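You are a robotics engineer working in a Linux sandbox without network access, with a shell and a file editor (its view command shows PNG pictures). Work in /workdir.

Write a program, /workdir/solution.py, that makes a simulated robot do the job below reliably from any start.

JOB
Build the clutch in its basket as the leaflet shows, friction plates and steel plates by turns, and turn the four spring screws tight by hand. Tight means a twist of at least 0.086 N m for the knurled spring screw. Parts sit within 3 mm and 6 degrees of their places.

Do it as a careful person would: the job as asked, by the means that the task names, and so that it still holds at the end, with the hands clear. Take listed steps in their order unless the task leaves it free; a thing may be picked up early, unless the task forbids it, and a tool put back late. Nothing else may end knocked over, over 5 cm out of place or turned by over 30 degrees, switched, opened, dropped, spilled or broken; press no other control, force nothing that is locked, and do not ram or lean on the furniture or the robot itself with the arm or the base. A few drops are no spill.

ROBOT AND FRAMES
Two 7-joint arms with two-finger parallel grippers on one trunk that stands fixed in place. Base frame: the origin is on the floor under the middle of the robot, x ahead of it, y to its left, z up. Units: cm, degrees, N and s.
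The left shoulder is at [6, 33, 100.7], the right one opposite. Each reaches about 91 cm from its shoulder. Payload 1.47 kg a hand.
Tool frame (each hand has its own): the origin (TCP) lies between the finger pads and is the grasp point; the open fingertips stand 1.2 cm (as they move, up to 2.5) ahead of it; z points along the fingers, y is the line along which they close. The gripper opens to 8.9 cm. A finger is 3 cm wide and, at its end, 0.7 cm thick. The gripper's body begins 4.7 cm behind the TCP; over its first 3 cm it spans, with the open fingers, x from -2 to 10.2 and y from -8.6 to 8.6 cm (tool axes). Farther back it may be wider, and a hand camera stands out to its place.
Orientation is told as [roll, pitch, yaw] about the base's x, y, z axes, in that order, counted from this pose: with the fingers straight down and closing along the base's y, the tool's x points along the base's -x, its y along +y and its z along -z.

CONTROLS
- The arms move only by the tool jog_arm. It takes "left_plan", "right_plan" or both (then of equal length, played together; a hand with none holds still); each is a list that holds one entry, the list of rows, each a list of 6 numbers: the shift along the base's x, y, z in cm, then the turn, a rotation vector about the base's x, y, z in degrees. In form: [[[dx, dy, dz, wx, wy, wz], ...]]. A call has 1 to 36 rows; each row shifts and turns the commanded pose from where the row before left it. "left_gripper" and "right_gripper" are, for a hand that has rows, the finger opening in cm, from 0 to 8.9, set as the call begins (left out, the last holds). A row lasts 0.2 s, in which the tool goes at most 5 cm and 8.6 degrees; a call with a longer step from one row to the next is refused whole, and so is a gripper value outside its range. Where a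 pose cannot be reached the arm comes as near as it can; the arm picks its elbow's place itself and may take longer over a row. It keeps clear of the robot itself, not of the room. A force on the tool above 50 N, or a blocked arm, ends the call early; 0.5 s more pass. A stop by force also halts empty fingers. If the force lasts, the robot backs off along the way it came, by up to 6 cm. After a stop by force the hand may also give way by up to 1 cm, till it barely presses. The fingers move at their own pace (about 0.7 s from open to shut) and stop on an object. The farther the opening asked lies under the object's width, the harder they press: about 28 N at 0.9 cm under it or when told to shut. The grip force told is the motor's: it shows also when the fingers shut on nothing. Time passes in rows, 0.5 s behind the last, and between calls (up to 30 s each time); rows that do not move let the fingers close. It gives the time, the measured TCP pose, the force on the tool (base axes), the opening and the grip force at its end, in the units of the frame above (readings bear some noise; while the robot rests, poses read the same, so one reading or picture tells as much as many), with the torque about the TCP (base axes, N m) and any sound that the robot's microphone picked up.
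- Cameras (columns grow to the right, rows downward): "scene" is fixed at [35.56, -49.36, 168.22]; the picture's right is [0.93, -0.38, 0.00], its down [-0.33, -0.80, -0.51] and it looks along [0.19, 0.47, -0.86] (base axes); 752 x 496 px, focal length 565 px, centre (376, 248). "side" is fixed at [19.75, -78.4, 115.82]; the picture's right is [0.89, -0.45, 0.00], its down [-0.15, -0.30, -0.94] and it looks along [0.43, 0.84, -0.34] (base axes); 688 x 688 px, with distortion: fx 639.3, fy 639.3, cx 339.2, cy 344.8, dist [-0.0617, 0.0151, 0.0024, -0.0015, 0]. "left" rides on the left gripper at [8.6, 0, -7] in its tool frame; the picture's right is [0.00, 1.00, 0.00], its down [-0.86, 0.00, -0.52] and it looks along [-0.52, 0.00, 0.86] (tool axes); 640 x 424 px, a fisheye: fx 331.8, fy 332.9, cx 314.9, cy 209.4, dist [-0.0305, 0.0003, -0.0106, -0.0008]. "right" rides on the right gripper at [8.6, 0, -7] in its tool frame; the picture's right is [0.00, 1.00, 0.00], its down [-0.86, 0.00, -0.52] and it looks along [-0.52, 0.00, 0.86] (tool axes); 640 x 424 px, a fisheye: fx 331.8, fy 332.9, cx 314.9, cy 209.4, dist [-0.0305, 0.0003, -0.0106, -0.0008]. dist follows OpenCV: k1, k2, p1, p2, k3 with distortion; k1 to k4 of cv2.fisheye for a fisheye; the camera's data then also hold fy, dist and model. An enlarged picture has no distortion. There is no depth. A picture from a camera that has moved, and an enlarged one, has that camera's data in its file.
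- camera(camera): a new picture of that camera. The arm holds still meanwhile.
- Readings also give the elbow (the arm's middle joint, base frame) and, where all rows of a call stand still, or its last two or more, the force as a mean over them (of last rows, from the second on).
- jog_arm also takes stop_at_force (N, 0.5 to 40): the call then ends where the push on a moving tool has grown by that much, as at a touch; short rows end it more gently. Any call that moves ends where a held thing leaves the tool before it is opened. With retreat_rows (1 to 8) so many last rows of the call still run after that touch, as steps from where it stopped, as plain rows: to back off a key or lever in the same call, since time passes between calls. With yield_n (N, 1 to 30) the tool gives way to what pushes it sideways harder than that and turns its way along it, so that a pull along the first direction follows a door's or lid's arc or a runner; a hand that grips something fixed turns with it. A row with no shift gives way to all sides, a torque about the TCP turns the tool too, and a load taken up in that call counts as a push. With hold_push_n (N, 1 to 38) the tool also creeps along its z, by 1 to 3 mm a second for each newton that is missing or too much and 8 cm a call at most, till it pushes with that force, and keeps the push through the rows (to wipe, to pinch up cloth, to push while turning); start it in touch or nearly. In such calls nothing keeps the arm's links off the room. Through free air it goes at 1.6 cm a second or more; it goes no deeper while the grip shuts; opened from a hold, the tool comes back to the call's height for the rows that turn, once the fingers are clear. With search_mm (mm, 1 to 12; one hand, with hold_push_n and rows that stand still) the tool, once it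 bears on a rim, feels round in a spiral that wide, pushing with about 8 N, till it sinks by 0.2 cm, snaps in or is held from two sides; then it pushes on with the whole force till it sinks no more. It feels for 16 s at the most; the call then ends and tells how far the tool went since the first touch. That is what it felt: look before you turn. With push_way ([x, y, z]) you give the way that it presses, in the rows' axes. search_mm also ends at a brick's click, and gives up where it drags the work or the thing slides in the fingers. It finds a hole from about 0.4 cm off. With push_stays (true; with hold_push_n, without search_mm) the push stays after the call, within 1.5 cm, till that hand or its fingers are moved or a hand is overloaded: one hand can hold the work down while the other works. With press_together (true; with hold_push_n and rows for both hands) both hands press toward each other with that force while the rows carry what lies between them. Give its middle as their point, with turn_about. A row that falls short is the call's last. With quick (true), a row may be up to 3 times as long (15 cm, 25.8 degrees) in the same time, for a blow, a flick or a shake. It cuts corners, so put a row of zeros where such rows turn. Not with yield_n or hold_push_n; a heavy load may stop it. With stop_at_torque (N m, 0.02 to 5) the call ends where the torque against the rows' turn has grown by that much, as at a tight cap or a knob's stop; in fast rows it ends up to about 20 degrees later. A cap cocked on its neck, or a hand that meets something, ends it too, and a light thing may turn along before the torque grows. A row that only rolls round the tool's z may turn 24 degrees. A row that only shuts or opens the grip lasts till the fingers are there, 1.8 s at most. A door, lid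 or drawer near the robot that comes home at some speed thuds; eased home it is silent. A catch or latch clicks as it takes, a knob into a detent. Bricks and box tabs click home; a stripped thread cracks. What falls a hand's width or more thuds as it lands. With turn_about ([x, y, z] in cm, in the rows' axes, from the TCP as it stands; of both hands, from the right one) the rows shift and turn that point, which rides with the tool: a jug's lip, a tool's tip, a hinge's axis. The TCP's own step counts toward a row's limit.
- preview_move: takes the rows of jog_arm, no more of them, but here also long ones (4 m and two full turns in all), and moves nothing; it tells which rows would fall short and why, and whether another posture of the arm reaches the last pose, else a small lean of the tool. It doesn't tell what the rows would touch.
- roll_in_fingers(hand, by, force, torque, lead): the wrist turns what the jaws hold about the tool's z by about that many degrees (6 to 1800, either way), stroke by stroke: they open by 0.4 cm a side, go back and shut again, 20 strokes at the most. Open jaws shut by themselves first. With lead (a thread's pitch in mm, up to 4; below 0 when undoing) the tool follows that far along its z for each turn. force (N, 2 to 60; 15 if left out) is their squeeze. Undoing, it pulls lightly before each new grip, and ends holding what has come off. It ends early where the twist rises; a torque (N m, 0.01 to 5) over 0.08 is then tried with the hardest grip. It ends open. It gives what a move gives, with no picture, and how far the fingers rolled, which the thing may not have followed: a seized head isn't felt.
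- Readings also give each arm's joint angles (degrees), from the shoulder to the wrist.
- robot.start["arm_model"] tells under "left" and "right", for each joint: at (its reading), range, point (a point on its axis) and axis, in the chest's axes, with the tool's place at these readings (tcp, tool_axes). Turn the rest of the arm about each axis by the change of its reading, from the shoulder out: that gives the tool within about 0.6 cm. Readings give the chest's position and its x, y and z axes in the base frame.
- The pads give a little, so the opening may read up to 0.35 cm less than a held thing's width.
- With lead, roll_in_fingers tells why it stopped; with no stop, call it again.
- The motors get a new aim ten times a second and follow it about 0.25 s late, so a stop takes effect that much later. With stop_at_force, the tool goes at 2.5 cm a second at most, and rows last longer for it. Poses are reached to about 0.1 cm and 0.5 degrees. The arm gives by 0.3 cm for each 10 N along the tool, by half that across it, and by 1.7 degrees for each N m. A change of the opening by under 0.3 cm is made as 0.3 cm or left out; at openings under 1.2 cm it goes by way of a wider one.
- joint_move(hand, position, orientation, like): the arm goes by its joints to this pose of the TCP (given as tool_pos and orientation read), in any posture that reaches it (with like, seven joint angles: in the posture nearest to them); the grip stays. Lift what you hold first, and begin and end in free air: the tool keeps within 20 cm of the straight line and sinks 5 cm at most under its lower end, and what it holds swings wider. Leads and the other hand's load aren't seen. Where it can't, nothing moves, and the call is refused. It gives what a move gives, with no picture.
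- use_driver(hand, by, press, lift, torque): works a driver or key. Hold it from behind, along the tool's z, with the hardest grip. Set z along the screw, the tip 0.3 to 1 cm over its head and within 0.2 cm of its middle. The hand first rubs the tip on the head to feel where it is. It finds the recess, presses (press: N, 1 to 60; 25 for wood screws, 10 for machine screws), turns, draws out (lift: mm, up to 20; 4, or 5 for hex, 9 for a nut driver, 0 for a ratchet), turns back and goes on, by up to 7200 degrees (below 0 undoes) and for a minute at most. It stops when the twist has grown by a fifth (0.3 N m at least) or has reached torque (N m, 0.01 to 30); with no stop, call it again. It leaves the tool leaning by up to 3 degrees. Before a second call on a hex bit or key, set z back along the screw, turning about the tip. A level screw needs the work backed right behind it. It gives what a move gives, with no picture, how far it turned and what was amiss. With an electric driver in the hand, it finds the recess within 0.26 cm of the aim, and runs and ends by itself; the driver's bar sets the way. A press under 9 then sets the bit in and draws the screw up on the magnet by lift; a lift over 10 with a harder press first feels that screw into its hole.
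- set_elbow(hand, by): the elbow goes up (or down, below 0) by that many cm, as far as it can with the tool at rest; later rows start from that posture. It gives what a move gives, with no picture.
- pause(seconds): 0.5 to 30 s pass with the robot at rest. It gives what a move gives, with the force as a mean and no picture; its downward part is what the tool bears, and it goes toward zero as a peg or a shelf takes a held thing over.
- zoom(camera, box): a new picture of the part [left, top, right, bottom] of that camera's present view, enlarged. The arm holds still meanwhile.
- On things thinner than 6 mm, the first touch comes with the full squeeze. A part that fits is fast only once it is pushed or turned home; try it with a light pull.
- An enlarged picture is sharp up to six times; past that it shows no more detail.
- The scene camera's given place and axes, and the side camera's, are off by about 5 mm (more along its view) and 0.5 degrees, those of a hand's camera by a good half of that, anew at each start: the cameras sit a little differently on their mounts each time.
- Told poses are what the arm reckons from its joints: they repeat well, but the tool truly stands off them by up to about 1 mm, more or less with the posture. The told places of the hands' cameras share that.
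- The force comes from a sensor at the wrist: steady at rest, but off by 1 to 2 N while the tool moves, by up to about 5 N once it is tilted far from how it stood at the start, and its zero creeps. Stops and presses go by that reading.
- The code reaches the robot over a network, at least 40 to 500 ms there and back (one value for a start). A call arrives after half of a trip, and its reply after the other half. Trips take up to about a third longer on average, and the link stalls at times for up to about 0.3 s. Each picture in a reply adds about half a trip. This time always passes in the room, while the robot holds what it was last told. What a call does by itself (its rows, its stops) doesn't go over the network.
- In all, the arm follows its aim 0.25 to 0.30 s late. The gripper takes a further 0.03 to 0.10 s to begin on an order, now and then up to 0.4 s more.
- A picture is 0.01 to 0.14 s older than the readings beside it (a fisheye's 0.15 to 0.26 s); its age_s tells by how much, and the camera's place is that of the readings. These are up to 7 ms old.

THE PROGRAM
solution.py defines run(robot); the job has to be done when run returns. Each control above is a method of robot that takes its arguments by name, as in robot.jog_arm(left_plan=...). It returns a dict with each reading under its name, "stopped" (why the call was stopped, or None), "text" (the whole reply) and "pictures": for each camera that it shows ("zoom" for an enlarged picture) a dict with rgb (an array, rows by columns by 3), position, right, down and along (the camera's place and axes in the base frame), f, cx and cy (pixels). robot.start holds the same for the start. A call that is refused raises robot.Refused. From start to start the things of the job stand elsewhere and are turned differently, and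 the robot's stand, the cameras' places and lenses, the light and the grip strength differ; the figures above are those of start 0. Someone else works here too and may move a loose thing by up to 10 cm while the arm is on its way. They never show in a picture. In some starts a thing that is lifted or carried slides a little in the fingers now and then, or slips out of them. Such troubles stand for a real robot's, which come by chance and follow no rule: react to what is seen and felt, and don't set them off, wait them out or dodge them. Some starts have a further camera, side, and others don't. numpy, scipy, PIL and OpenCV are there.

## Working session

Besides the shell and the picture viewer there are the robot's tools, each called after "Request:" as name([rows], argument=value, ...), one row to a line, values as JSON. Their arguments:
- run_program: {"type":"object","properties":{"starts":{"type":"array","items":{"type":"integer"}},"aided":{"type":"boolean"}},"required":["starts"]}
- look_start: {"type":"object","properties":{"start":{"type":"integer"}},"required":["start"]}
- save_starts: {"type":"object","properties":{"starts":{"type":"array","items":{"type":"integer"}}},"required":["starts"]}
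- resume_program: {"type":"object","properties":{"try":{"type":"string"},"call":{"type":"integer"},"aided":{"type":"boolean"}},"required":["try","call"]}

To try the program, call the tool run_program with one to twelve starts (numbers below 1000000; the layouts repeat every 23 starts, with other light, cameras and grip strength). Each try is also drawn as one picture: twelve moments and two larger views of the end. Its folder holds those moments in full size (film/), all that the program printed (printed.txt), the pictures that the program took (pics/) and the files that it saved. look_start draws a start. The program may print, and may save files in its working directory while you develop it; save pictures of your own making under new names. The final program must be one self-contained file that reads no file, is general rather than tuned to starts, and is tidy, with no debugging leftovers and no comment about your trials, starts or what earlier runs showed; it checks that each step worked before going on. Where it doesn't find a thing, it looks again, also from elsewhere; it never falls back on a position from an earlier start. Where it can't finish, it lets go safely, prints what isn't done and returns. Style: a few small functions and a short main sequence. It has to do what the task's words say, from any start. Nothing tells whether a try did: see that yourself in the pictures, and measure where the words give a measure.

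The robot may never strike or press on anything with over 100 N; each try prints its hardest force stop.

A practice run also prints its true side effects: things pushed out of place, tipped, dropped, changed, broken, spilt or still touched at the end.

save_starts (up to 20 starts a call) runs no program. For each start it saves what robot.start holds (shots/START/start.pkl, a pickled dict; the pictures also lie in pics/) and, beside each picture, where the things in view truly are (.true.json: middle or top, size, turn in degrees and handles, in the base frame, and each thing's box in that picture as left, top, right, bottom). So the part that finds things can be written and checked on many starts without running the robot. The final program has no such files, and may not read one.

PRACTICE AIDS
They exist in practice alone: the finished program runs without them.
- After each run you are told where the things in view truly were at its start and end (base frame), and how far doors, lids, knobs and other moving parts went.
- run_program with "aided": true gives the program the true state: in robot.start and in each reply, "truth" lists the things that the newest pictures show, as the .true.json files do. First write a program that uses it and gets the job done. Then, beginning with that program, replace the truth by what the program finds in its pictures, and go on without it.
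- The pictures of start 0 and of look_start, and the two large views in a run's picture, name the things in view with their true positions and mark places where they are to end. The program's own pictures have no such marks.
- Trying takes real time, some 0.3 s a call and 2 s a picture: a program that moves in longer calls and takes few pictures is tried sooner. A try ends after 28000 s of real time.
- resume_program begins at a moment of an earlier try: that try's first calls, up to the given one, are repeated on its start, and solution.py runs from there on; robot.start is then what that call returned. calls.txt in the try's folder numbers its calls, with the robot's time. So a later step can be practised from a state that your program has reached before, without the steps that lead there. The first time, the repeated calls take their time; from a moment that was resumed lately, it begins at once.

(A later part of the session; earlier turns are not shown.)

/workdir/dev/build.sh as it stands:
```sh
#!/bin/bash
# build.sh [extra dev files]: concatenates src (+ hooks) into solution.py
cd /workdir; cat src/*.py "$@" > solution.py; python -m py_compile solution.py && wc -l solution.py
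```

```bash
cd /workdir && cat src/h_search.py src/i_handle.py
```

```text
# ---------------------------------------------------------------- finding the parts

Found = namedtuple("Found", "hand pose views")


def spot_scores(part, views, grid):
    """For each point of a level grid, how well the part's material fills its band there, and ends there."""
    inner, outer = part.band
    out = np.hypot(*level_grid(0, outer + 1.4, grid[1, 0, 0] - grid[0, 0, 0]).T[:2])
    seen = np.mean([view.sample(view.shows[part.material], grid) for view in views], axis=0) ** 2
    return share(seen, (out >= inner) & (out <= outer)) - 1.5 * share(seen, abs(out - outer - 1) < 0.3)


def on_bench(hand, points):
    """The places on the bench that lie under these points."""
    told = apply(inverse(hand.basket), points.reshape(-1, 3))
    near = abs(told[:, :2]).max(1) < 8.5
    told[:, 2] = 0
    told[near, 2] = np.minimum(hand.bench.floor(told[near], 0), 5.5)
    return apply(hand.basket, told).reshape(points.shape)


def candidates(part, view):
    """The places in an overview where such a part seems to lie loose, the likeliest first; those on the base last."""
    hand = view.hand
    grid = on_bench(hand, level_grid(hand.basket[:3, 3], 66, 0.25)) + Z * 1.4
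    score = ndimage.gaussian_filter(spot_scores(part, [view], grid), 1)
    peaks = (score == ndimage.maximum_filter(score, 9)) & (score > 0.22)
    points = apply(inverse(hand.basket), grid[peaks])
    behind, beside, _ = (points - hand.bench.leaflet).T
    loose = ((behind < 0) | (abs(beside) > LEAFLET_HALF)) & (behind < 19)
    loose &= np.hypot(*(grid[peaks] - view.pose[:3, 3]).T[:2]) < 40
    on_base = abs(points[:, :2]).max(1) < 8.5
    return grid[peaks][loose & ~on_base][np.argsort(-score[peaks][loose & ~on_base])]


def showing(part, views, T):
    """The share of a part's face at pose T that shows its material."""
    return np.mean([view.sample(view.shows[part.material], apply(T, part.face)[None]) for view in views])


def close_views(hand, part, point):
    return [hand.look(point, part.radius + 2.5) for across in (part.spread, -part.spread)
            if look_from(hand, point, 11, 24, across)]


def make_out(part, views, point, starts=()):
    """The pose of the part that close views show near a point, or None."""
    grids = np.array([level_grid(point + Z * height, part.radius + 3.5, 0.12) for height in np.arange(-1, 2.6, 0.25)])
    scores = np.array([spot_scores(part, views, grid) for grid in grids]) * (np.hypot(*(grids - point).T[:2]).T < 2.2)
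    if scores.max() > 0.15:
        middle = grids.reshape(-1, 3)[scores.argmax()]
        starts = [*starts, *part.guesses(middle, on_bench(views[0].hand, middle))]
    if starts:
        T, quality = best_fit(part.shape, views, starts, (0.4, 0.3, 0.2, 0.12, 0.08))
        return T if quality > 0.45 and showing(part, views, T) > 0.3 else None


def inspect(hand, part, point, starts=()):
    """Looks closely from two sides for the part near a point; gives what it found, or None."""
    views = close_views(hand, part, point)
    T = make_out(part, views, point, starts) if views else None
    return None if T is None else Found(hand, T, views + [hand.look()])


def overview(hand, x=10, y=24):
    """A picture from high over a place, told from the basket, on the hand's own side; None where it can't get there."""
    place = apply(hand.basket, np.array([x, y * np.sign(hand.shoulder[1]), 0]))
    return hand.look() if look_from(hand, place, 30, 28) else None


def search(bench, part):
    """Looks over the table from one place after another, first where such parts belong, and yields those it finds."""
    for hand in sorted(bench.hands, key=lambda hand: hand.side != part.side):
        tried = []
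        for x, y in ((10, 24), (24, 32), (-2, 4), (4, 42)):
            view = overview(hand, x, y)
            for point in candidates(part, view)[:6] if view else ():
                if all(np.linalg.norm(point - other) > 2 for other in tried):
                    tried.append(point)
                    found = inspect(hand, part, point)
                    if found:
                        yield found


# ---------------------------------------------------------------- choosing a grip

Plan = namedtuple("Plan", "cost hand pose grip goal")
NO_PLAN = Plan(np.inf, None, None, None, None)
EASY = 6


def cheapest(plans):
    return min(plans, key=lambda plan: plan.cost, default=NO_PLAN)


def room_in(clear, step):
    """For each place of a grid, how far it is from the edge of the clear places; below zero outside them."""
    clear = ndimage.binary_closing(clear, iterations=2)
    return step * (ndimage.distance_transform_edt(clear) - ndimage.distance_transform_edt(~clear))


def surroundings(part, found):
    """Maps of the room round a part: between all things, and over the flat ones."""
    grid = level_grid(found.pose[:3, 3] * [1, 1, 0] + Z * found.hand.basket[2, 3], 15, 0.15)
    out = np.hypot(*level_grid(0, 15, 0.15).T[:2])
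    known = (out >= part.covers[0]) & (out < part.covers[1])
    known |= abs(apply(inverse(found.hand.basket), grid)[..., :2]).max(-1) < 8.8

    def seen(material, height):
        return np.max([view.sample(view.shows[material], grid + Z * height) for view in found.views], axis=0) > 0.5

    return (room_in(known | seen("table", 0.7) & seen("table", 1.4), 0.15),
            room_in(known | seen("table", 2) | seen("flat", 2), 0.15))


def crowding(found, rooms, T, opening):
    """How near the low parts of the gripper at pose T come to the things round a part."""
    points = apply(T, hand_points(round(opening, 1)))
    height = points[:, 2] - found.hand.basket[2, 3]
    x, y = np.clip((points - found.pose[:3, 3]).T[:2] / 0.15 + 100.5, 0, 200).astype(int)
    room = np.where(height < 2.3, rooms[0][x, y], rooms[1][x, y])
    return np.max(np.maximum(0.45 - room, 0) * np.select([height < 1.6, height < CLUTTER], [10, 4]))


def awkwardness(hand, T, opening):
    """The strain at pose T and over it, and more where something went wrong near that pose before."""
    cost = strain(hand, T, opening)
    if cost < np.inf:
        cost = max(cost, strain(hand, raised(T, HOVER), opening))
    return cost + sum(3 * np.exp(-np.linalg.norm(step_between(T, other) / np.repeat([4, 25], 3))) for other in hand.bench.failed)


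def letting_go(hand, part, grip, goals):
    """The cheapest of the goals at which a part in this grip can be let go: its cost, and the part's pose then."""
    best, opening = (np.inf, None), grip.width + part.release
    for cost, goal in goals:
        T = hand.basket @ goal @ grip.pose
        if cost < best[0] and T[2, 2] < 0.2 and hand.stretch(T) < 64 and gap(hand, raised(T, part.drop), opening) >= 0:
            drop = next(drop for drop in np.linspace(0, part.drop, 16) if gap(hand, raised(T, drop), opening) >= 0)
            cost += drop + awkwardness(hand, raised(T, drop), opening)
            best = min(best, (cost, raised(goal, drop)), key=lambda option: option[0])
    return best


def plan(part, found, goals, roughest=np.inf):
    """The cheapest way for the hand that found a part to take it to one of the goals."""
    hand, rooms, options, best = found.hand, surroundings(part, found), [], NO_PLAN
    grips = [grip for grip in part.grips(found.pose[2, 3] - hand.basket[2, 3]) if grip.cost < roughest]
    for (number, grip), T in itertools.product(enumerate(grips), found.pose @ part.symmetries):
        tool, opening = T @ grip.pose, grip.width + part.approach
        if tool[2, 2] < -0.55 and hand.stretch(tool) < 64 and gap(hand, raised(tool, 0.1), opening) >= 0:
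            options.append((grip.cost + crowding(found, rooms, tool, opening), number, T))
    ending = lru_cache(None)(lambda number: letting_go(hand, part, grips[number], goals))
    for cost, number, T in sorted(options, key=lambda option: option[0]):
        grip = grips[number]
        if cost < best.cost:
            cost += awkwardness(hand, raised(T @ grip.pose, 0.1), grip.width + part.approach)
        if cost < best.cost:
            best = cheapest([best, Plan(cost + ending(number)[0], hand, T, grip, ending(number)[1])])
    return best


def free_goals(hand, part):
    """Places on the bare table, in easy reach, to lay a part on; a small one points its top away from the arm."""
    view = overview(hand)
    if view is None:
        return []
    grid = level_grid(hand.basket[:3, 3] + Z * 0.7, 60, 0.4)
    room = room_in(view.sample(view.shows["table"], grid) > 0.5, 0.4) - part.radius
    score = np.minimum(room, 3.5) - abs(np.hypot(*(grid - hand.shoulder).T[:2]).T - 56) / 8
    goals, top = [], score.max()
    for _ in range(2):
        place = grid.reshape(-1, 3)[score.argmax()] - Z * 0.7
        if room.flat[score.argmax()] > 1:
            course = bearing(place - hand.shoulder)
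            goals += [(abs(turn) / 120 + top - score.max(), inverse(hand.basket) @ part.lying(place, course + turn))
                      for turn in range(-180, 180, 30)]
        score[np.hypot(*(grid - place).T[:2]).T < 10] = -99
    return goals


def plans(part, found, seat):
    """Yields ways to a part's seat for one hand, then the other; then ways to a handier place, which cost more."""
    seats = [(0, T) for T in seat @ part.symmetries]
    yield plan(part, found, seats, ROUGH)
    other = next(hand for hand in found.hand.bench.hands if hand is not found.hand)
    also = other.stretch(frame(found.pose[:3, 3], -Z)) < 64 and inspect(other, part, found.pose[:3, 3], [(found.pose, LOOSE)])
    if also:
        yield plan(part, also, seats, ROUGH)
    for each in filter(None, () if isinstance(part, Ring) else (found, also)):
        yield plan(part, each, free_goals(each.hand, part))


def choose(part, finds, seat):
    """The first easy way to bring on one of the parts that are found, or else the cheapest."""
    best = NO_PLAN
    for found in finds:
        for option in plans(part, found, seat):
            best = cheapest([best, option])
            if best.cost < EASY:
                return best
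        if best.cost < EASY + ROUGH:
            break
    if best is NO_PLAN:
        raise Trouble(f"no {part.name} is to be seen where it can be gripped")
    return best


# ---------------------------------------------------------------- picking and placing

def refit(hand, part, held):
    """Looks at a plate in the hand, which may have shifted there, and gives its pose in the tool frame."""
    if isinstance(part, SmallPart):
        return held
    T = hand.pose @ held
    view = hand.look(T[:3, 3], part.radius + 1.2)
    tries = [fit(part.shape, [view], T, reaches, PINCHED) for reaches in ((0.15, 0.1, 0.08), (0.5, 0.3, 0.2, 0.12, 0.08))]
    T, quality = max(tries, key=lambda found: found[1])
    if quality < 0.5 or showing(part, [view], T) < 0.3:
        raise Trouble(f"the {part.name} is not in the hand as it should be")
    return inverse(hand.pose) @ T


def pinched(held):
    """The pose in the tool frame that a round part takes when the pads close on it."""
    x, _, z, origin = held[:3].T
    if abs(z[1]) > 0.7:
        return held
    return frame(origin * [1, 0, 1], z * [1, 0, 1], x)


def reach_for(hand, part, T, grip):
    """Brings the hand over a part and makes sure that it still lies at pose T; gives the picture."""
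    travel(hand, raised(T @ grip.pose, HOVER), grip.width + part.approach)
    view = hand.look(T[:3, 3], part.radius + 1.2)
    if fit(part.shape, [view], T, (0.2, 0.15, 0.1), RESTING)[1] < 0.4 or showing(part, [view], T) < 0.3:
        raise Trouble(f"the {part.name} has been moved")
    return view


def way_out(part, T, view):
    """The shift that draws a ring out from under the pressure plate, where that lies on its edge."""
    rim = arc(6.2, range(0, 360, 3))[:, :3]
    covered = view.sample(view.shows["red"], apply(T, rim)[None])[0] > 0.5
    if isinstance(part, Ring) and covered.any():
        return -1.5 * unit(T[:3, :3] @ rim[covered].mean(0))
    return np.zeros(3)


def pick(hand, part, T, grip, aside):
    """Takes up the part at pose T from over it, first a little aside; gives its pose in the tool frame."""
    if lower(hand, T @ grip.pose) > 0.3:
        raise Trouble(f"the fingers met something on their way to the {part.name}")
    hand.set_fingers(grip.width + part.hold)
    if part.hold < 0 and abs(hand.opening - grip.width) > 0.3:
        raise Trouble(f"the grip on the {part.name} is {hand.opening} cm wide")
    held = inverse(hand.pose) @ T
    path = [pose(shift) @ hand.pose for shift in (Z * 0.5, Z * 0.7 + aside, Z * HOVER + aside)]
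    if not hand.follow(path, pace=0.8):
        raise Trouble(f"the {part.name} did not come up")
    return refit(hand, part, pinched(held) if isinstance(part, SmallPart) else held)


def place(hand, part, held, goal):
    """Brings a held part to a goal in the basket's frame."""
    onto_post = np.hypot(*goal[:2, 3]) < 5 and not isinstance(part, Ring)
    goal = hand.basket @ goal
    travel(hand, raised(goal @ inverse(held), HOVER), load=apply(held, part.hull))
    end = goal @ inverse(refit(hand, part, held))
    hand.follow([raised(end, HOVER - 1)], pace=0.5)
    if lower(hand, end, 4) > 0.3 and onto_post:
        hand.jog(np.zeros((5, 6)), hold_push_n=5, search_mm=4, push_way=[0, 0, -1])
        if hand.pose[2, 3] - end[2, 3] > 0.3 or distance(hand.pose, end) > 1:
            raise Trouble(f"the {part.name} does not go onto its post")


def put_back(hand, T, width):
    """Sets whatever the hand holds down again where it was taken up, with the tool at T."""
    if hand.opening > width - 0.35 and distance(hand.pose, T) > 0.5:
        if distance(hand.pose, raised(T, HOVER)) > HOVER:
            rise(hand)
            travel(hand, raised(T, HOVER))
        lower(hand, T)


def move(part, plan):
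    """Carries out a plan. Where that fails, it puts the part back and notes the pose that failed."""
    _, hand, T, grip, goal = plan
    trying = T @ grip.pose
    view = reach_for(hand, part, T, grip)
    try:
        held = pick(hand, part, T, grip, way_out(part, T, view))
        trying = hand.basket @ goal @ grip.pose
        place(hand, part, held, goal)
    except Trouble:
        hand.bench.failed.append(trying)
        put_back(hand, T @ grip.pose, grip.width)
        raise
    finally:
        hand.set_fingers(grip.width + part.release)
        rise(hand)
```

```bash
cd /workdir && cat src/j_main.py dev/hook.py dev/summ.py dev/load.py dev/sub.py
```

```text
# ---------------------------------------------------------------- the job

def set_up(robot):
    """Finds the basket and the leaflet, and gauges both hands' cameras on the basket."""
    bench = Bench()
    bench.hands = [Hand(robot, side, bench) for side in ("left", "right")]
    views = [hand.first_view for hand in bench.hands]
    guess = spot_basket(views)
    for hand in bench.hands:
        hand.basket = guess
    bench.leaflet = spot_leaflet(views, guess)
    for hand in bench.hands:
        hub = apply(guess, Z * 4)
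        out = np.clip(1.6 * (np.hypot(*(hub - hand.shoulder)[:2]) - 60), 0, 30)
        sides = (17, out), (13, out, 0, 110), (13, out, 0, -110), (13, out + 25), (13, out + 5, -30 * np.sign(hand.shoulder[1]))
        if not calibrate(hand, [hand.look(hub, 10) for side in sides if look_from(hand, hub, *side)], guess):
            raise Trouble("the basket is not clear to see")
        guess = hand.basket
    bench.leaflet = spot_leaflet(views, guess)
    return bench


def check(hand, part, goal):
    """Looks how a part has come to rest that was to go to a goal in the basket's frame."""
    T = hand.basket @ goal
    return inspect(hand, part, T[:3, 3], [(T @ landing, LOOSE) for landing in part.landings()])


def build_in(bench, part, seat):
    """Brings a part to its seat, which is told in the basket's frame."""
    found, bench.failed = None, []
    for _ in range(10):
        try:
            plan = choose(part, [found] if found else search(bench, part), seat)
            move(part, plan)
            found = check(plan.hand, part, plan.goal if distance(plan.goal, seat) > 5 else seat)
        except Trouble as trouble:
            print(trouble)
            found = check(bench.hands[0], part, seat)
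        if found and part.lies_in(inverse(found.hand.basket @ seat) @ found.pose):
            return
    raise Trouble(f"a {part.name} is not in its place")


def roll(hand, torque):
    """Turns the screw between the fingers; tells whether its twist rose to this torque."""
    for _ in range(4):
        reply = hand.read(hand.robot.roll_in_fingers(hand=hand.side, by=1800, force=15, torque=torque, lead=1))
        if "stopped" in reply["text"]:
            return "rose to the torque" in reply["text"]
    return False


def tighten(hand, post):
    """Turns a screw that stands in its post till it is tight and all the way down."""
    height = SCREW_LOOSE
    for _ in range(3):
        head = hand.basket @ pose(post + Z * height)
        tools = [head @ pose(turn=Z * turn) @ pinches(0, 0.35, 1.7)[0].pose for turn in (45, 135, 225, 315)]
        T = min(tools, key=lambda T: strain(hand, raised(T, 1), 3.6))
        travel(hand, raised(T, HOVER), 3.6)
        tight = lower(hand, T) < 0.4 and roll(hand, 0.12) and roll(hand, 0.14)
        hand.set_fingers(3)
        rise(hand)
        found = check(hand, SCREW, pose(post + Z * SCREW_TIGHT))
        if found:
            height = np.clip(found.pose[2, 3] - hand.basket[2, 3], SCREW_TIGHT, SCREW_LOOSE)
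        if tight and found and height < SCREW_TIGHT + 0.3:
            return
    raise Trouble("a screw is not tight")


def run(robot):
    bench = set_up(robot)
    for part, top in ((FRICTION, 3.87), (STEEL, 4.0), (FRICTION, 4.32), (STEEL, 4.45), (FRICTION, 4.77), (PRESSURE, 5.5)):
        build_in(bench, part, pose(Z * top))
    bench.add([0 * Z], 5.8, 5.6)
    bench.add([0 * Z], 1.1, 6.85)
    for post in POSTS:
        build_in(bench, SPRING, pose(post + Z * 6.7))
        bench.add([post], 0.9, 7.85)
    for post in POSTS:
        build_in(bench, SCREW, pose(post + Z * 8.5))
        tighten(bench.hands[0], post)
        bench.add([post], 1, 9)
    for hand in bench.hands:
        park(hand)


# ======== dev hook
import pickle as _pk, time as _time, traceback as _tb
np.set_printoptions(precision=2, suppress=True, linewidth=170)
_S = dict(n=0, truth=[], t=0, recs=[], views={})
def _log(*a):
    with open('log.txt', 'a') as f: print('[%d %.0fs]' % (_S['n'], _S['t']), *a, file=f)
class _Robot:
    def __init__(s, r): s.r = r; s.start = r.start; s.Refused = r.Refused
    def __getattr__(s, name):
        def call(**kw):
            _S['n'] += 1
            try: rep = getattr(s.r, name)(**kw)
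            except s.r.Refused as e: _log('REFUSED', name, e); raise
            _S['t'] = rep.get('time', _S['t'])
            if rep.get('truth'): _S['truth'] = rep['truth']
            extra = [l[:230] for l in rep['text'].split('\n') if not l.startswith(('left_', 'right_', 'time', 'chest')) and 'joints allow' not in l]
            if name not in ('zoom', 'camera', 'set_elbow') and (rep['stopped'] or name != 'jog_arm' or extra): _log('  ', name, extra)
            return rep
        return call
def _near(p, word):
    c = [t for t in _S['truth'] if word in t['name'] and ('screw' not in t['name'] or word == 'screw') and 'block' not in t['name'] and 'centre' in t]
    if not c: return ''
    t = min(c, key=lambda t: np.linalg.norm(np.array(t['centre']) - p))
    return 'err %s true tilt %s' % (p - t['centre'], t.get('tilt'))
_C = {'friction plate': -.15, 'steel plate': -.1, 'pressure plate': .3, 'spring': 0, 'screw': -.2}
def _desc(part, T):
    c = apply(T, Z * _C[part.name]); return '%s tilt %.0f %s' % (c, tilt(T), _near(c, part.name))
_vi = View.__init__
def _view_init(s, picture, hand):
    _vi(s, picture, hand); s.call = _S['n']
    if picture is not hand.robot.start['pictures'][hand.side]: _S['views'][s.call] = dict(side=hand.side, tool=s.tool, opening=s.opening, picture={k: v for k, v in picture.items() if k != 'rgb'}, truth=_S['truth'])
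View.__init__ = _view_init
def _wrap(name, after):
    f = globals()[name]
    def g(*a, **k):
        t0 = _time.process_time(); n0 = _S['n']
        try: r = f(*a, **k)
        except Trouble as e: _log(name, 'TROUBLE', e); _S['recs'].append((name + '!', n0, _S['n'], [x for x in a if isinstance(x, np.ndarray)])); raise
        after(r, _time.process_time() - t0, n0, *a, **k); return r
    globals()[name] = g
_q = []
_wrap('fit', lambda r, dt, n0, *a, **k: _q.append(r[1]))
def _best():
    q = max(_q, default=0); _q.clear(); return 'q%.2f' % q
def _ins(r, dt, n0, hand, part, point, *a, **k):
    _log('inspect', hand.side[0], part.name, _best(), _desc(part, r.pose) if r else ('NONE at', point), '%.1fs' % dt)
    _S['recs'].append(('inspect', n0, _S['n'], part.name, point, r and r.pose, a, k.get('starts')))
_wrap('inspect', _ins)
def _ref(r, dt, n0, hand, part, held):
    if not isinstance(part, SmallPart): _log('  refit', _best(), 'moved', step_between(held, r), _desc(part, hand.pose @ r)); _S['recs'].append(('refit', n0, _S['n'], part.name, hand.pose @ held, hand.pose @ r))
_wrap('refit', _ref)
def _rf(r, dt, n0, hand, part, T, grip): _log('  reach_for', _best(), _desc(part, T), 'out', way_out(part, T, r)); _S['recs'].append(('reach', n0, _S['n'], part.name, T, grip.pose))
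_wrap('reach_for', _rf)
_wrap('pick', lambda *a, **k: None); _wrap('place', lambda *a, **k: None); _wrap('put_back', lambda *a, **k: _log('put_back')); _wrap('choose', lambda *a, **k: None)
def _plan(r, dt, n0, part, found, goals, roughest=None):
    if r.hand is None: _log('plan', found.hand.side[0], 'none', 'direct' if roughest else 'relay', '%.1fs' % dt); return
    _log('plan', r.hand.side[0], 'total %.1f grip %.1f crowd %.1f w%.2f lean %.0f goal %s' % (r.cost, r.grip.cost, crowding(found, surroundings(part, found), r.pose @ r.grip.pose, r.grip.width + part.approach), r.grip.width, angle_between(r.grip.pose[:3, 2], -Z), r.goal[:3, 3]), '%.1fs' % dt)
_wrap('plan', _plan)
_wrap('route', lambda r, dt, n0, hand, *a: dt > .5 and _log('  long route %.1fs' % dt, len(r)))
_wrap('lower', lambda r, dt, n0, hand, *a, **k: _log('  lower off %.2f' % r, 'F', hand.force, 'j', hand.joints.round()))
def _cal(r, dt, n0, hand, views, guess):
    _log('calibrate', hand.side, r, len(views), hand.basket[:3, 3], hand.camera[:3, 3], np.round(sorted(_q)[::-1][:40:4], 2)); _q.clear(); _S[hand.side] = dict(camera=hand.camera, basket=hand.basket, colour=hand.table_colour); _S['bench'] = hand.bench
_wrap('calibrate', _cal)
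def _sw(r, dt, n0, hand, T, *a, **k):
    e = step_between(hand.pose, T)
    if abs(e / np.repeat([.15, .7], 3)).max() > 1: _log('  swing miss', hand.side[0], e, hand.joints.round())
_wrap('swing', _sw)
_wrap('candidates', lambda r, dt, n0, part, view: _log('candidates', part.name, r[:5, :2].round().tolist()))
_run = run
def run(robot):
    try: _run(_Robot(robot))
    except Exception: _log(_tb.format_exc()); print(_tb.format_exc()[-100:])
    _pk.dump(dict(recs=_S['recs'], views=_S['views'], left=_S.get('left'), right=_S.get('right'), leaflet=_S['bench'].leaflet if 'bench' in _S else None, model={k: v for k, v in robot.start.items() if k != 'pictures'}), open('recs.pkl', 'wb'))
"""summ.py PREFIX: anomalies in the logs of runs/PREFIX_start*"""
import sys,glob,re,numpy as np
for d in sorted(glob.glob(f'/workdir/runs/{sys.argv[1]}_start*'),key=lambda d:int(d.split('start')[-1])):
    L=open(d+'/log.txt').read().split('\n');out=[];n=dict(plan=0,none=0)
    for l in L:
        if ' plan ' in l: n['plan']+=1
        if 'NONE' in l: n['none']+=1
        bad=any(w in l for w in('TROUBLE','REFUSED','Traceback','Error','Trouble','swing miss','left the tool','first touch','False','blocked','fell short','could not'))
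        m=re.search(r'lower off ([\d.]+)',l)
        if m and float(m[1])>.25: bad=True
        m=re.search(r'err \[([^\]]*)\]',l)
        if m:
            e=np.array(m[1].split(),float)
            if np.hypot(*e[:2])>.2 or abs(e[2])>.36: bad=True
        if 'jog_arm [' in l and 'changed by as much' not in l: bad=True
        if 'roll_in' in l and 'stopped' in l and 'rose' not in l: bad=True
        if bad: out.append(re.sub(r'; the commanded pose[^\'"]*','',l)[:int(sys.argv[3]) if len(sys.argv)>3 else 170])
    print('==',d.split('/')[-1],n,L[-2][:14]); print('\n'.join(out[:int(sys.argv[2]) if len(sys.argv)>2 else 12]))
import pickle,sys,glob,types,numpy as np
sys.path.insert(0,'/workdir/dev')
def lib():
    src=''.join(open(f).read() for f in sorted(glob.glob('/workdir/src/*.py')))
    m=types.ModuleType('S');open('/tmp/S_all.py','w').write(src);exec(compile(src,'/tmp/S_all.py','exec'),m.__dict__);return m
S=lib()
class FakeRobot:
    def __init__(s,start): s.start=start
    class Refused(Exception): pass
BENCH=S.Bench()
def load(i):
    d=pickle.load(open(f'/workdir/keep/data/{i}.pkl','rb'))
    r=FakeRobot(d['start']);H={k:S.Hand(r,k,BENCH) for k in('left','right')};V=[]
    for v in d['views']:
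        h=H[v['side']];h.pose=v['tool'];h.opening=v['opening'];w=S.View(v['picture'],h);w.tag=v['tag'];w.info=v['info'];w.side=v['side'];V.append(w)
    return d,H,V
PAL={'table':(40,60,140),'dark':(255,0,255),'gold':(255,255,0),'flat':(160,130,90),'red':(255,0,0),'lining':(0,200,0),'steel':(230,230,230)}
def classes(v):
    im=np.zeros_like(v.rgb)
    for k,c in PAL.items(): im[v.shows[k]]=c
    return im
np.set_printoptions(precision=2,suppress=True,linewidth=170)
import cv2
TR={0:(64,4),6:(64,-1),7:(44,9),13:(64,14),16:(64,4),20:(39,14)}
def cal(i):
    d,H,V=load(i)
    for k in H: S.calibrate(H[k],[v for v in V if v.side==k and v.tag=='basket'],S.pose([*TR[i],74]))
    return d,H,V
def draw(v,P,scale=1.5,col=(0,255,0)):
    im=cv2.resize((255*(v.rgb/255)**.7).astype('uint8'),None,fx=scale,fy=scale,interpolation=cv2.INTER_CUBIC)
    for u in (v.project(P)+.5)*scale-.5: cv2.circle(im,(int(u[0]*8),int(u[1]*8)),8,col,-1,cv2.LINE_AA,3)
    return im
def rimpts(rims,T): return S.apply(T,np.vstack([S.arc(r,np.arange(0,360,10),S.Z*z)[:,:3] for z,r in rims]))
from PIL import Image
import os
class Run:
    """views of a hooked run: R.view(call), R.between(n0,n1), R.recs"""
    def __init__(s,name):
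        s.dir=name if os.path.isdir(name) else '/workdir/runs/'+name
        d=s.d=pickle.load(open(s.dir+'/recs.pkl','rb'));s.recs=d['recs']
        import json
        st=dict(d['model']);st['pictures']={k:dict(json.load(open(f'{s.dir}/pics/000_{k}.json')),rgb=np.array(Image.open(f'{s.dir}/pics/000_{k}.png').convert('RGB'))) for k in('left','right')}
        s.bench=S.Bench();s.robot=FakeRobot(st);s.H={k:S.Hand(s.robot,k,s.bench) for k in('left','right')};s.bench.hands=list(s.H.values())
        if d['leaflet'] is not None: s.bench.leaflet=d['leaflet']
        for k,h in s.H.items():
            if d[k]: h.camera,h.basket=d[k].get('camera',h.camera),d[k]['basket']
        s.calls=sorted(c for c in d['views'] if c>0);s.files=dict(zip(s.calls,[f for f in sorted(glob.glob(s.dir+'/pics/*.png'),key=lambda f:int(os.path.basename(f).split('_')[0])) if '/000_' not in f]))
    def view(s,c):
        v=s.d['views'][c];h=s.H[v['side']];h.pose,h.opening=v['tool'],v['opening']
        w=S.View(dict(v['picture'],rgb=np.array(Image.open(s.files[c]).convert('RGB'))),h);w.call=c;return w
    def between(s,a,b): return [s.view(c) for c in s.calls if a<c<=b]
PARTS={p.name:p for p in (S.FRICTION,S.STEEL,S.PRESSURE,S.SPRING,S.SCREW)}
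def show(v,part,T,scale=1,col=(0,255,0)): return draw(v,S.apply(T,part.shape(S.apply(S.inverse(T),v.pose[:3,3]))[:,:3]),scale,col)
def sub(p,a,b):
    p='/workdir/'+(p if '/' in p else __import__('glob').glob('/workdir/src/'+p+'_*.py')[0][9:])
    s=open(p).read();assert s.count(a)==1,(p,a,s.count(a));open(p,'w').write(s.replace(a,b))
def swap(p,name,text):
    """replace top-level def/class `name` by text"""
    import re
    p=__import__('glob').glob('/workdir/src/'+p+'_*.py')[0];s=open(p).read()
    m=re.search(r'^(def|class) '+name+r'\b.*?(?=^\S|\Z)',s,re.S|re.M) ;a=m.start();n=re.search(r'^\S',s[a+1:].split('\n',1)[1],re.M)
    b=len(s) if n is None else a+1+len(s[a+1:].split('\n',1)[0])+1+n.start()
    open(p,'w').write(s[:a]+(text.strip('\n')+'\n\n\n' if text.strip() else '')+s[b:])
```

```bash
cd /workdir && dev/build.sh dev/hook.py && ls runs | tail -5 && df -h /workdir | tail -1
```

```text
1208 solution.py
022_start3
022_start7
023_start1
024_start7
025_start7
/dev/vda        252G  4.7G   77G   6% /
```

Request:
run_program(starts=[2,13,16,19,20,4], aided=true)

```text
start 2: the program ran to its end; ended at 1307 s after 429 calls; force stops 0; side effects: none; picture: runs/026_start2/film.png
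truly, at the start (base frame, cm): brown friction plate middle [52.3, 20.6, 75.5], turned -95.0 degrees; plain steel plate middle [55.8, -23.5, 75.5], turned -83.0 degrees; brown friction plate middle [53.6, 35.9, 75.5], turned -77.0 degrees; plain steel plate middle [54.6, -38.5, 75.5], turned -61.0 degrees; brown friction plate middle [67.7, 19.3, 75.5], turned -59.0 degrees; red pressure plate middle [66.3, 31.7, 76.4], turned 116.0 degrees; clutch spring middle [63.6, -13.2, 75.1], turned 17.0 degrees; clutch spring middle [66.0, -19.6, 75.1], turned -178.0 degrees; clutch spring middle [68.5, -32.8, 75.1], turned -127.0 degrees; clutch spring middle [80.8, -30.7, 75.1], turned -72.0 degrees; knurled spring screw middle [74.5, -21.4, 76.0], turned -90.0 degrees; knurled spring screw middle [85.3, -31.4, 75.0], turned 45.0 degrees; knurled spring screw middle [67.7, -28.2, 75.0], turned 106.0 degrees; knurled spring screw middle [66.0, -37.1, 75.0], turned 95.0 degrees; wooden plate rest middle [55.2, -31.0, 74.7], turned -94.0 degrees; drilled screw block middle [74.5, -28.0, 75.1], turned -90.0 degrees
truly, at the end (base frame, cm): brown friction plate middle [64.0, -1.1, 78.6], turned -90.0 degrees; plain steel plate middle [64.0, -1.0, 78.0], turned -60.0 degrees; brown friction plate middle [64.1, -0.9, 78.2], turned -90.0 degrees; plain steel plate middle [63.9, -1.0, 78.4], turned -61.0 degrees; brown friction plate middle [64.0, -1.0, 77.7], turned -45.0 degrees; red pressure plate middle [64.0, -1.0, 79.8], turned 90.0 degrees; clutch spring middle [62.1, 0.9, 80.7], turned 29.0 degrees; clutch spring middle [65.8, -2.9, 80.7], turned -163.0 degrees; clutch spring middle [62.1, -2.9, 80.7], turned -99.0 degrees; clutch spring middle [65.9, 0.9, 80.7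], turned -45.0 degrees; knurled spring screw middle [65.9, 0.9, 81.6], turned -29.0 degrees; knurled spring screw middle [65.9, -2.9, 82.2], turned -24.0 degrees; knurled spring screw middle [62.1, 0.9, 81.6], turned -170.0 degrees; knurled spring screw middle [66.0, -37.1, 75.0], turned 95.0 degrees; wooden plate rest middle [55.2, -31.0, 74.7], turned -94.0 degrees; wooden plate rest middle [52.9, 28.2, 74.7], turned -95.0 degrees
the spring has been moved
94, in swing
    raise Trouble("a pose is out of reach")
<run_path>.Trouble: a pose is out of reach

start 13: the program ran to its end; ended at 1816 s after 528 calls; force stops 0; side effects: none; picture: runs/026_start13/film.png
truly, at the start (base frame, cm): brown friction plate middle [53.1, 37.0, 75.5], turned -96.0 degrees; plain steel plate middle [52.5, -8.7, 75.5], turned -67.0 degrees; brown friction plate middle [54.5, 52.4, 75.5], turned -78.0 degrees; plain steel plate middle [55.7, -23.4, 75.5], turned -45.0 degrees; brown friction plate middle [68.5, 35.3, 75.5], turned -60.0 degrees; red pressure plate middle [63.4, 45.1, 76.1], turned 61.0 degrees; clutch spring middle [71.0, 3.6, 75.1], turned -50.0 degrees; clutch spring middle [63.3, -9.7, 75.1], turned -25.0 degrees; clutch spring middle [67.8, -20.3, 75.1], turned -88.0 degrees; clutch spring middle [75.7, -26.2, 75.1], turned 62.0 degrees; knurled spring screw middle [64.6, -1.9, 75.0], turned 151.0 degrees; knurled spring screw middle [84.5, -11.8, 75.0], turned -74.0 degrees; knurled spring screw middle [70.3, -11.6, 75.0], turned 96.0 degrees; knurled spring screw middle [81.6, -21.1, 75.0], turned -35.0 degrees; wooden plate rest middle [53.9, 44.6, 74.7], turned -96.0 degrees; wooden plate rest middle [54.1, -16.1, 74.7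], turned -78.0 degrees
truly, at the end (base frame, cm): brown friction plate middle [64.0, 14.0, 78.6], turned -90.0 degrees; plain steel plate middle [63.9, 13.9, 78.0], turned -91.0 degrees; brown friction plate middle [64.0, 14.0, 78.2], turned -90.0 degrees; plain steel plate middle [64.0, 14.0, 78.4], turned 121.0 degrees; brown friction plate middle [64.0, 13.9, 77.7], turned -45.0 degrees; red pressure plate middle [63.9, 14.0, 79.8], turned 0.0 degrees; clutch spring middle [62.1, 12.1, 80.7], turned -38.0 degrees; clutch spring middle [65.9, 12.1, 80.7], turned -10.0 degrees; clutch spring middle [62.1, 15.9, 80.7], turned -61.0 degrees; clutch spring middle [65.8, 15.9, 80.7], turned 97.0 degrees; knurled spring screw middle [65.9, 12.1, 81.6], turned -63.0 degrees; knurled spring screw middle [62.1, 12.1, 81.6], turned 166.0 degrees; knurled spring screw middle [62.1, 15.9, 81.6], turned -133.0 degrees; knurled spring screw middle [65.9, 15.9, 81.6], turned 157.0 degrees; wooden plate rest middle [53.9, 44.6, 74.7], turned -96.0 degrees; wooden plate rest middle [69.3, 43.0, 74.7], turned -96.0 degrees

start 16: the program ran to its end; ended at 2194 s after 581 calls; force stops 0; side effects: none; picture: runs/026_start16/film.png
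truly, at the start (base frame, cm): brown friction plate middle [53.9, 27.9, 75.5], turned -89.0 degrees; plain steel plate middle [52.7, -13.4, 75.5], turned -74.0 degrees; brown friction plate middle [53.5, 43.3, 75.6], turned -71.0 degrees; plain steel plate middle [54.1, -28.3, 75.5], turned -52.0 degrees; brown friction plate middle [69.4, 28.1, 75.5], turned -53.0 degrees; red pressure plate middle [63.7, 39.2, 76.5], turned -6.0 degrees; clutch spring middle [64.5, -14.3, 75.1], turned 117.0 degrees; clutch spring middle [72.1, -10.3, 75.1], turned -72.0 degrees; clutch spring middle [70.7, -27.1, 75.1], turned 60.0 degrees; clutch spring middle [66.9, -22.9, 75.1], turned 137.0 degrees; knurled spring screw middle [73.8, -6.8, 75.3], turned -40.0 degrees; knurled spring screw middle [75.9, -24.2, 76.0], turned -87.0 degrees; knurled spring screw middle [76.2, -28.6, 76.0], turned -87.0 degrees; knurled spring screw middle [88.4, -27.5, 75.0], turned -129.0 degrees; wooden plate rest middle [53.4, -20.9, 74.7], turned -85.0 degrees; wooden plate rest middle [53.8, 35.6, 74.7], turned -89.0 degrees
truly, at the end (base frame, cm): brown friction plate middle [64.1, 3.9, 78.2], turned -90.0 degrees; plain steel plate middle [64.0, 4.0, 78.4], turned -60.0 degrees; brown friction plate middle [64.0, 4.0, 78.6], turned -91.0 degrees; plain steel plate middle [64.0, 3.9, 78.0], turned -60.0 degrees; brown friction plate middle [64.0, 3.9, 77.7], turned -45.0 degrees; red pressure plate middle [63.9, 4.0, 79.8], turned -90.0 degrees; clutch spring middle [65.9, 2.1, 80.7], turned 126.0 degrees; clutch spring middle [65.9, 6.0, 80.7], turned -90.0 degrees; clutch spring middle [62.0, 5.9, 80.7], turned 83.0 degrees; clutch spring middle [62.1, 2.1, 80.7], turned 156.0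 degrees; knurled spring screw middle [65.9, 2.1, 81.6], turned -148.0 degrees; knurled spring screw middle [62.1, 5.9, 81.6], turned -12.0 degrees; knurled spring screw middle [65.9, 5.9, 81.6], turned -15.0 degrees; knurled spring screw middle [62.1, 2.1, 81.6], turned -51.0 degrees; wooden plate rest middle [53.8, 35.6, 74.7], turned -89.0 degrees; wooden plate rest middle [69.3, 35.8, 74.7], turned -89.0 degrees
the fingers met something on their way to the screw
the fingers met something on their way to the screw
the fingers met something on their way to the screw

start 19: the program ran to its end; ended at 1794 s after 526 calls; force stops 0; side effects: none; picture: runs/026_start19/film.png
truly, at the start (base frame, cm): brown friction plate middle [48.4, 21.4, 75.5], turned -89.0 degrees; plain steel plate middle [49.3, -19.2, 75.5], turned -82.0 degrees; brown friction plate middle [48.2, 36.8, 75.5], turned -71.0 degrees; plain steel plate middle [48.6, -34.2, 75.5], turned -60.0 degrees; brown friction plate middle [65.0, 23.3, 75.5], turned -54.0 degrees; red pressure plate middle [66.6, 44.9, 76.2], turned -151.0 degrees; clutch spring middle [60.1, -9.4, 75.1], turned 134.0 degrees; clutch spring middle [52.7, -8.8, 75.1], turned -70.0 degrees; clutch spring middle [58.9, -28.4, 75.1], turned -100.0 degrees; clutch spring middle [73.3, -38.4, 75.1], turned 162.0 degrees; knurled spring screw middle [71.9, -1.0, 75.0], turned 43.0 degrees; knurled spring screw middle [79.1, -17.8, 75.0], turned 104.0 degrees; knurled spring screw middle [83.9, -24.2, 75.0], turned 36.0 degrees; knurled spring screw middle [63.1, -33.6, 75.0], turned -120.0 degrees; wooden plate rest middle [48.9, -26.7, 74.7], turned -93.0 degrees; wooden plate rest middle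 [48.3, 29.1, 74.7], turned -89.0 degrees
truly, at the end (base frame, cm): brown friction plate middle [59.1, 4.0, 78.6], turned -90.0 degrees; plain steel plate middle [59.0, 3.9, 78.0], turned -60.0 degrees; brown friction plate middle [59.0, 4.0, 77.7], turned -90.0 degrees; plain steel plate middle [59.0, 3.9, 78.4], turned -60.0 degrees; brown friction plate middle [59.0, 4.1, 78.2], turned -45.0 degrees; red pressure plate middle [58.9, 4.0, 79.8], turned -180.0 degrees; clutch spring middle [60.9, 2.2, 80.7], turned 142.0 degrees; clutch spring middle [57.1, 6.0, 80.7], turned -55.0 degrees; clutch spring middle [57.1, 2.1, 80.7], turned -79.0 degrees; clutch spring middle [60.9, 6.0, 80.7], turned -154.0 degrees; knurled spring screw middle [57.1, 5.9, 81.6], turned -21.0 degrees; knurled spring screw middle [60.9, 5.9, 81.6], turned -164.0 degrees; knurled spring screw middle [57.1, 2.1, 81.6], turned -53.0 degrees; knurled spring screw middle [60.9, 2.1, 81.6], turned -98.0 degrees; wooden plate rest middle [48.3, 29.1, 74.7], turned -89.0 degrees; wooden plate rest middle [48.9, -26.7, 74.7], turned -93.0 degrees

start 20: the program ran to its end; ended at 2029 s after 546 calls; force stops 0; side effects: none; picture: runs/026_start20/film.png
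truly, at the start (base frame, cm): brown friction plate middle [29.0, 30.6, 75.5], turned -88.0 degrees; plain steel plate middle [28.3, -3.8, 75.5], turned -79.0 degrees; brown friction plate middle [28.4, 46.0, 75.5], turned -70.0 degrees; plain steel plate middle [28.3, -18.8, 75.5], turned -57.0 degrees; brown friction plate middle [45.0, 33.3, 75.5], turned -54.0 degrees; red pressure plate middle [44.4, 52.5, 76.4], turned 78.0 degrees; clutch spring middle [38.0, 0.0, 75.1], turned 154.0 degrees; clutch spring middle [47.2, -0.7, 75.1], turned 37.0 degrees; clutch spring middle [40.4, -7.3, 75.1], turned 141.0 degrees; clutch spring middle [39.4, -26.5, 75.1], turned -180.0 degrees; knurled spring screw middle [45.8, -8.7, 76.0], turned -82.0 degrees; knurled spring screw middle [59.6, -13.1, 75.0], turned 16.0 degrees; knurled spring screw middle [66.1, -12.0, 75.0], turned -53.0 degrees; knurled spring screw middle [54.7, -23.4, 75.0], turned -81.0 degrees; leaflet middle [63.9, 14.0, 87.3], turned -90.0 degrees; wooden plate rest middle [28.3, -11.3, 74.7], turned -90.0 degrees
truly, at the end (base frame, cm): brown friction plate middle [38.9, 14.0, 78.6], turned 0.0 degrees; plain steel plate middle [39.0, 14.0, 78.4], turned 0.0 degrees; brown friction plate middle [39.0, 14.0, 77.7], turned -90.0 degrees; plain steel plate middle [39.1, 14.0, 78.0], turned 29.0 degrees; brown friction plate middle [39.0, 14.0, 78.2], turned -45.0 degrees; red pressure plate middle [39.0, 13.9, 79.8], turned 0.0 degrees; clutch spring middle [40.9, 15.9, 80.7], turned 157.0 degrees; clutch spring middle [37.1, 15.9, 80.7], turned 37.0 degrees; clutch spring middle [37.1, 12.1, 80.7], turned 163.0 degrees; clutch spring middle [40.9, 12.1, 80.7], turned -142.0 degrees;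 knurled spring screw middle [40.9, 15.9, 81.6], turned -70.0 degrees; knurled spring screw middle [37.1, 15.9, 81.6], turned -27.0 degrees; knurled spring screw middle [37.1, 12.1, 81.6], turned 176.0 degrees; knurled spring screw middle [40.9, 12.1, 81.6], turned -169.0 degrees; wooden plate rest middle [45.0, 41.0, 74.7], turned -90.0 degrees; wooden plate rest middle [28.7, 38.3, 74.7], turned -88.0 degrees
the spring has been moved
the arm fell short

start 4: the program ran to its end; ended at 1802 s after 484 calls; force stops 0; side effects: none; picture: runs/026_start4/film.png
truly, at the start (base frame, cm): brown friction plate middle [52.5, 27.6, 75.5], turned -92.0 degrees; plain steel plate middle [54.3, -12.7, 75.5], turned -71.0 degrees; brown friction plate middle [53.1, 43.0, 75.5], turned -74.0 degrees; plain steel plate middle [56.3, -27.5, 75.5], turned -49.0 degrees; brown friction plate middle [70.0, 28.3, 75.5], turned -54.0 degrees; red pressure plate middle [67.3, 48.9, 76.2], turned -126.0 degrees; clutch spring middle [68.3, -1.2, 75.1], turned -63.0 degrees; clutch spring middle [68.6, -5.5, 75.1], turned 22.0 degrees; clutch spring middle [68.9, -17.0, 75.1], turned -72.0 degrees; clutch spring middle [66.9, -12.8, 75.1], turned -83.0 degrees; knurled spring screw middle [73.1, -5.7, 75.0], turned -39.0 degrees; knurled spring screw middle [78.0, -17.0, 75.0], turned -91.0 degrees; knurled spring screw middle [74.5, -20.2, 76.0], turned -90.0 degrees; knurled spring screw middle [68.3, -29.2, 75.0], turned -63.0 degrees; wooden plate rest middle [55.3, -20.1, 74.7], turned -82.0 degrees; wooden plate rest middle [52.8, 35.3, 74.7], turned -92.0 degrees
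truly, at the end (base frame, cm): brown friction plate middle [64.0, 9.0, 78.2], turned -90.0 degrees; plain steel plate middle [64.0, 8.9, 78.0], turned -60.0 degrees; brown friction plate middle [64.0, 9.0, 78.6], turned -90.0 degrees; plain steel plate middle [64.0, 8.9, 78.4], turned -59.0 degrees; brown friction plate middle [64.0, 9.1, 77.7], turned -45.0 degrees; red pressure plate middle [63.9, 9.0, 79.8], turned 180.0 degrees; clutch spring middle [62.0, 7.0, 80.7], turned -53.0 degrees; clutch spring middle [65.9, 10.9, 80.7], turned 39.0 degrees; clutch spring middle [65.9, 7.1, 80.7], turned -61.0 degrees; clutch spring middle [62.0, 10.9, 80.7], turned -60.0 degrees; knurled spring screw middle [65.9, 7.1, 81.6], turned -91.0 degrees; knurled spring screw middle [62.1, 10.9, 81.6], turned -142.0 degrees; knurled spring screw middle [65.9, 10.9, 81.6], turned -56.0 degrees; knurled spring screw middle [62.1, 7.1, 81.6], turned 89.0 degrees; wooden plate rest middle [52.8, 35.3, 74.7], turned -92.0 degrees; wooden plate rest middle [70.0, 36.0, 74.7], turned -90.0 degrees
```

```bash
cd /workdir && python dev/summ.py 026 25 200; tail -40 runs/026_start2/log.txt | cut -c1-220
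```

```text
== 026_start2 {'plan': 16, 'none': 1} 
[198 443s] reach_for TROUBLE the spring has been moved
[429 1307s] swing TROUBLE a pose is out of reach
[429 1307s] Traceback (most recent call last):
    raise Trouble("a pose is out of reach")
<run_path>.Trouble: a pose is out of reach
== 026_start4 {'plan': 18, 'none': 0} [483 1795s] in

== 026_start13 {'plan': 23, 'none': 0} [527 1810s] in
[328 719s]   lower off 0.32 F [-0.4  0.  -0.6] j [ 69.  71. -21.  66. -96.  69. 142.]
[329 737s]    jog_arm ['the right tool went since the first touch: [-0.01, 0.05, -0.12]']
[503 1604s]   swing miss r [-0.18  0.26  0.06  0.21  0.56  0.01] [ 72.  63. -20.  76. -90.  79. 139.]
== 026_start16 {'plan': 26, 'none': 3} [580 2186s] in
[259 671s] inspect r spring q0.71 [65.7   2.22 80.9 ] tilt 7 err [-0.2   0.12  0.2 ] true tilt 0 0.9s
[377 1291s]   lower off 1.71 F [-0.3  0.6 -0.3] j [  6.  65.  -4.  61.  25.  18. -12.]
[377 1291s] pick TROUBLE the fingers met something on their way to the screw
[378 1293s]   lower off 1.21 F [-0.3  0.7 -0.1] j [  6.  65.  -3.  61.  26.  17. -12.]
[469 1708s]   lower off 1.66 F [0.3 1.  0. ] j [ 5. 64. -1. 68. 14.  6. -2.]
[469 1708s] pick TROUBLE the fingers met something on their way to the screw
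[470 1710s]   lower off 1.61 F [-1.5  0.1  0.2] j [ 6. 64. -2. 68. 14.  6. -1.]
[493 1780s]   lower off 1.21 F [-0.1  1.2 -0.1] j [ 2. 66.  3. 60. 14. 17. -6.]
[493 1780s] pick TROUBLE the fingers met something on their way to the screw
== 026_start19 {'plan': 20, 'none': 0} [525 1788s] in
[9 32s]   swing miss l [-0.02  0.04 -0.15  0.09 -0.29 -0.27] [   8.   31.   27.   89.  -15.   63. -101.]
[502 1578s]   lower off 0.47 F [-1.9 -3.4  0.1] j [  -2.   61.   16.   80.   71.   90. -138.]
[503 1584s]    jog_arm ['the right tool went since the first touch: [0.07, -0.06, -0.51]', 'stopped in row 5 (right hand): it sank and bears again, or is held from two sides']
== 026_start20 {'plan': 17, 'none': 4} [545 2022s] in
[49 136s]   lower off 1.68 F [0.5 0.  1.4] j [ 10.   6.  19. 134.   2.  53.  13.]
[241 582s] reach_for TROUBLE the spring has been moved
[381 1112s]    jog_arm ['right hand out of reach, approached as far as the arm can: row 20 (row 20: the arm would meet the other arm; short by 2.3 cm and 6.0 degrees)']
[383 1114s]    jog_arm ['right hand out of reach, approached as far as the arm can: row 1 (row 1: the arm would meet the other arm; short by 2.8 cm and 7.0 degrees)']
[383 1114s] swing TROUBLE the arm fell short
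[383 1114s] place TROUBLE the arm fell short
[384 1115s]    jog_arm ['right hand out of reach, approached as far as the arm can: row 2 (row 2: the arm would meet the other arm; short by 0.5 cm and 0.0 degrees)']
[466 1499s]    jog_arm ['right hand out of reach, approached as far as the arm can: row 22 (row 22: the arm would meet the other arm; short by 0.6 cm and 1.0 degrees)']
[515 1784s]   swing miss r [-0.18  0.13 -0.02 -0.37 -0.35  0.33] [  32.   84.   75.  104. -145.  151.  126.]
[372 1015s]   lower off 0.07 F [ 0.2  0.5 -0.7] j [ 17.  42.  18.  78. -14.  62.  -7.]
[373 1075s]    roll_in_fingers ['fingers rolled: 1060.0', 'strokes: 7']
[374 1150s]    roll_in_fingers ['fingers rolled: 1029.0', 'strokes: 8', 'stopped: the twist at the wrist rose to the torque asked for']
[375 1162s]    roll_in_fingers ['fingers rolled: 1.0', 'strokes: 2', 'stopped: the twist at the wrist rose to the torque asked for']
[383 1178s] inspect l screw q0.74 [62.12  0.88 81.58] tilt 0 err [ 0.02 -0.02 -0.02] true tilt 0 1.5s
[386 1187s] candidates screw [[85.0, -31.0], [65.0, -36.0]]
[392 1198s] inspect r screw q0.73 [ 85.33 -31.38  75.03] tilt 98 err [0.03 0.02 0.03] true tilt 98 1.2s
[392 1198s] plan r none direct 0.1s
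[394 1206s] plan r total 4.9 grip 4.5 crowd 0.0 w2.70 lean 90 goal [-14.8    3.61   0.97] 0.2s
[396 1212s]   reach_for q0.87 [ 85.33 -31.38  75.03] tilt 98 err [0.03 0.02 0.03] true tilt 98 out [0. 0. 0.]
[397 1217s]   lower off 0.06 F [-0.2  0.6  0.3] j [  0.  61.   2.  83.   1. -13. -13.]
[403 1236s]    jog_arm ["stopped in row 15 (right hand): the force on the tool changed by as much as was asked; the commanded pose now lies on the row's line, as far along as the tool got"]
[403 1236s]   lower off 0.14 F [0.2 0.5 0.4] j [ 49.  38. -12.  97.   9.  54.  83.]
[410 1252s] inspect r screw q0.77 [49.    2.49 75.04] tilt 98 err [-0.   -0.01  0.04] true tilt 99 1.5s
[410 1252s] plan r total 4.0 grip 2.5 crowd 0.0 w1.68 lean 98 goal [ 1.91 -1.91  8.5 ] 0.2s
[412 1258s]   reach_for q0.78 [49.    2.49 75.04] tilt 98 err [-0.   -0.01  0.04] true tilt 99 out [0. 0. 0.]
[413 1263s]   lower off 0.07 F [0.5 0.  0.1] j [ 32.  36.   8. 101.   0.  43.  -2.]
[419 1281s]   lower off 0.04 F [1.  0.2 0.5] j [ -11.   66.   21.   80.   82.   82. -143.]
[427 1296s] inspect r screw q0.69 [65.86 -2.86 82.17] tilt 0 err [-0.04  0.04 -0.03] true tilt 0 1.7s
[429 1307s] swing TROUBLE a pose is out of reach
[429 1307s] Traceback (most recent call last):
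  File "solution.py", line 1206, in run
    try: _run(_Robot(robot))
         ~~~~^^^^^^^^^^^^^^^
  File "solution.py", line 1130, in run
    tighten(bench.hands[0], post)
    ~~~~~~~^^^^^^^^^^^^^^^^^^^^^^
  File "solution.py", line 1107, in tighten
    travel(hand, raised(T, HOVER), 3.6)
    ~~~~~~^^^^^^^^^^^^^^^^^^^^^^^^^^^^^
  File "solution.py", line 717, in travel
    swing(hand, T, opening, load)
    ~~~~~^^^^^^^^^^^^^^^^^^^^^^^^
  File "solution.py", line 1172, in g
    try: r = f(*a, **k)
             ~^^^^^^^^^
  File "solution.py", line 694, in swing
    raise Trouble("a pose is out of reach")
<run_path>.Trouble: a pose is out of reach
```

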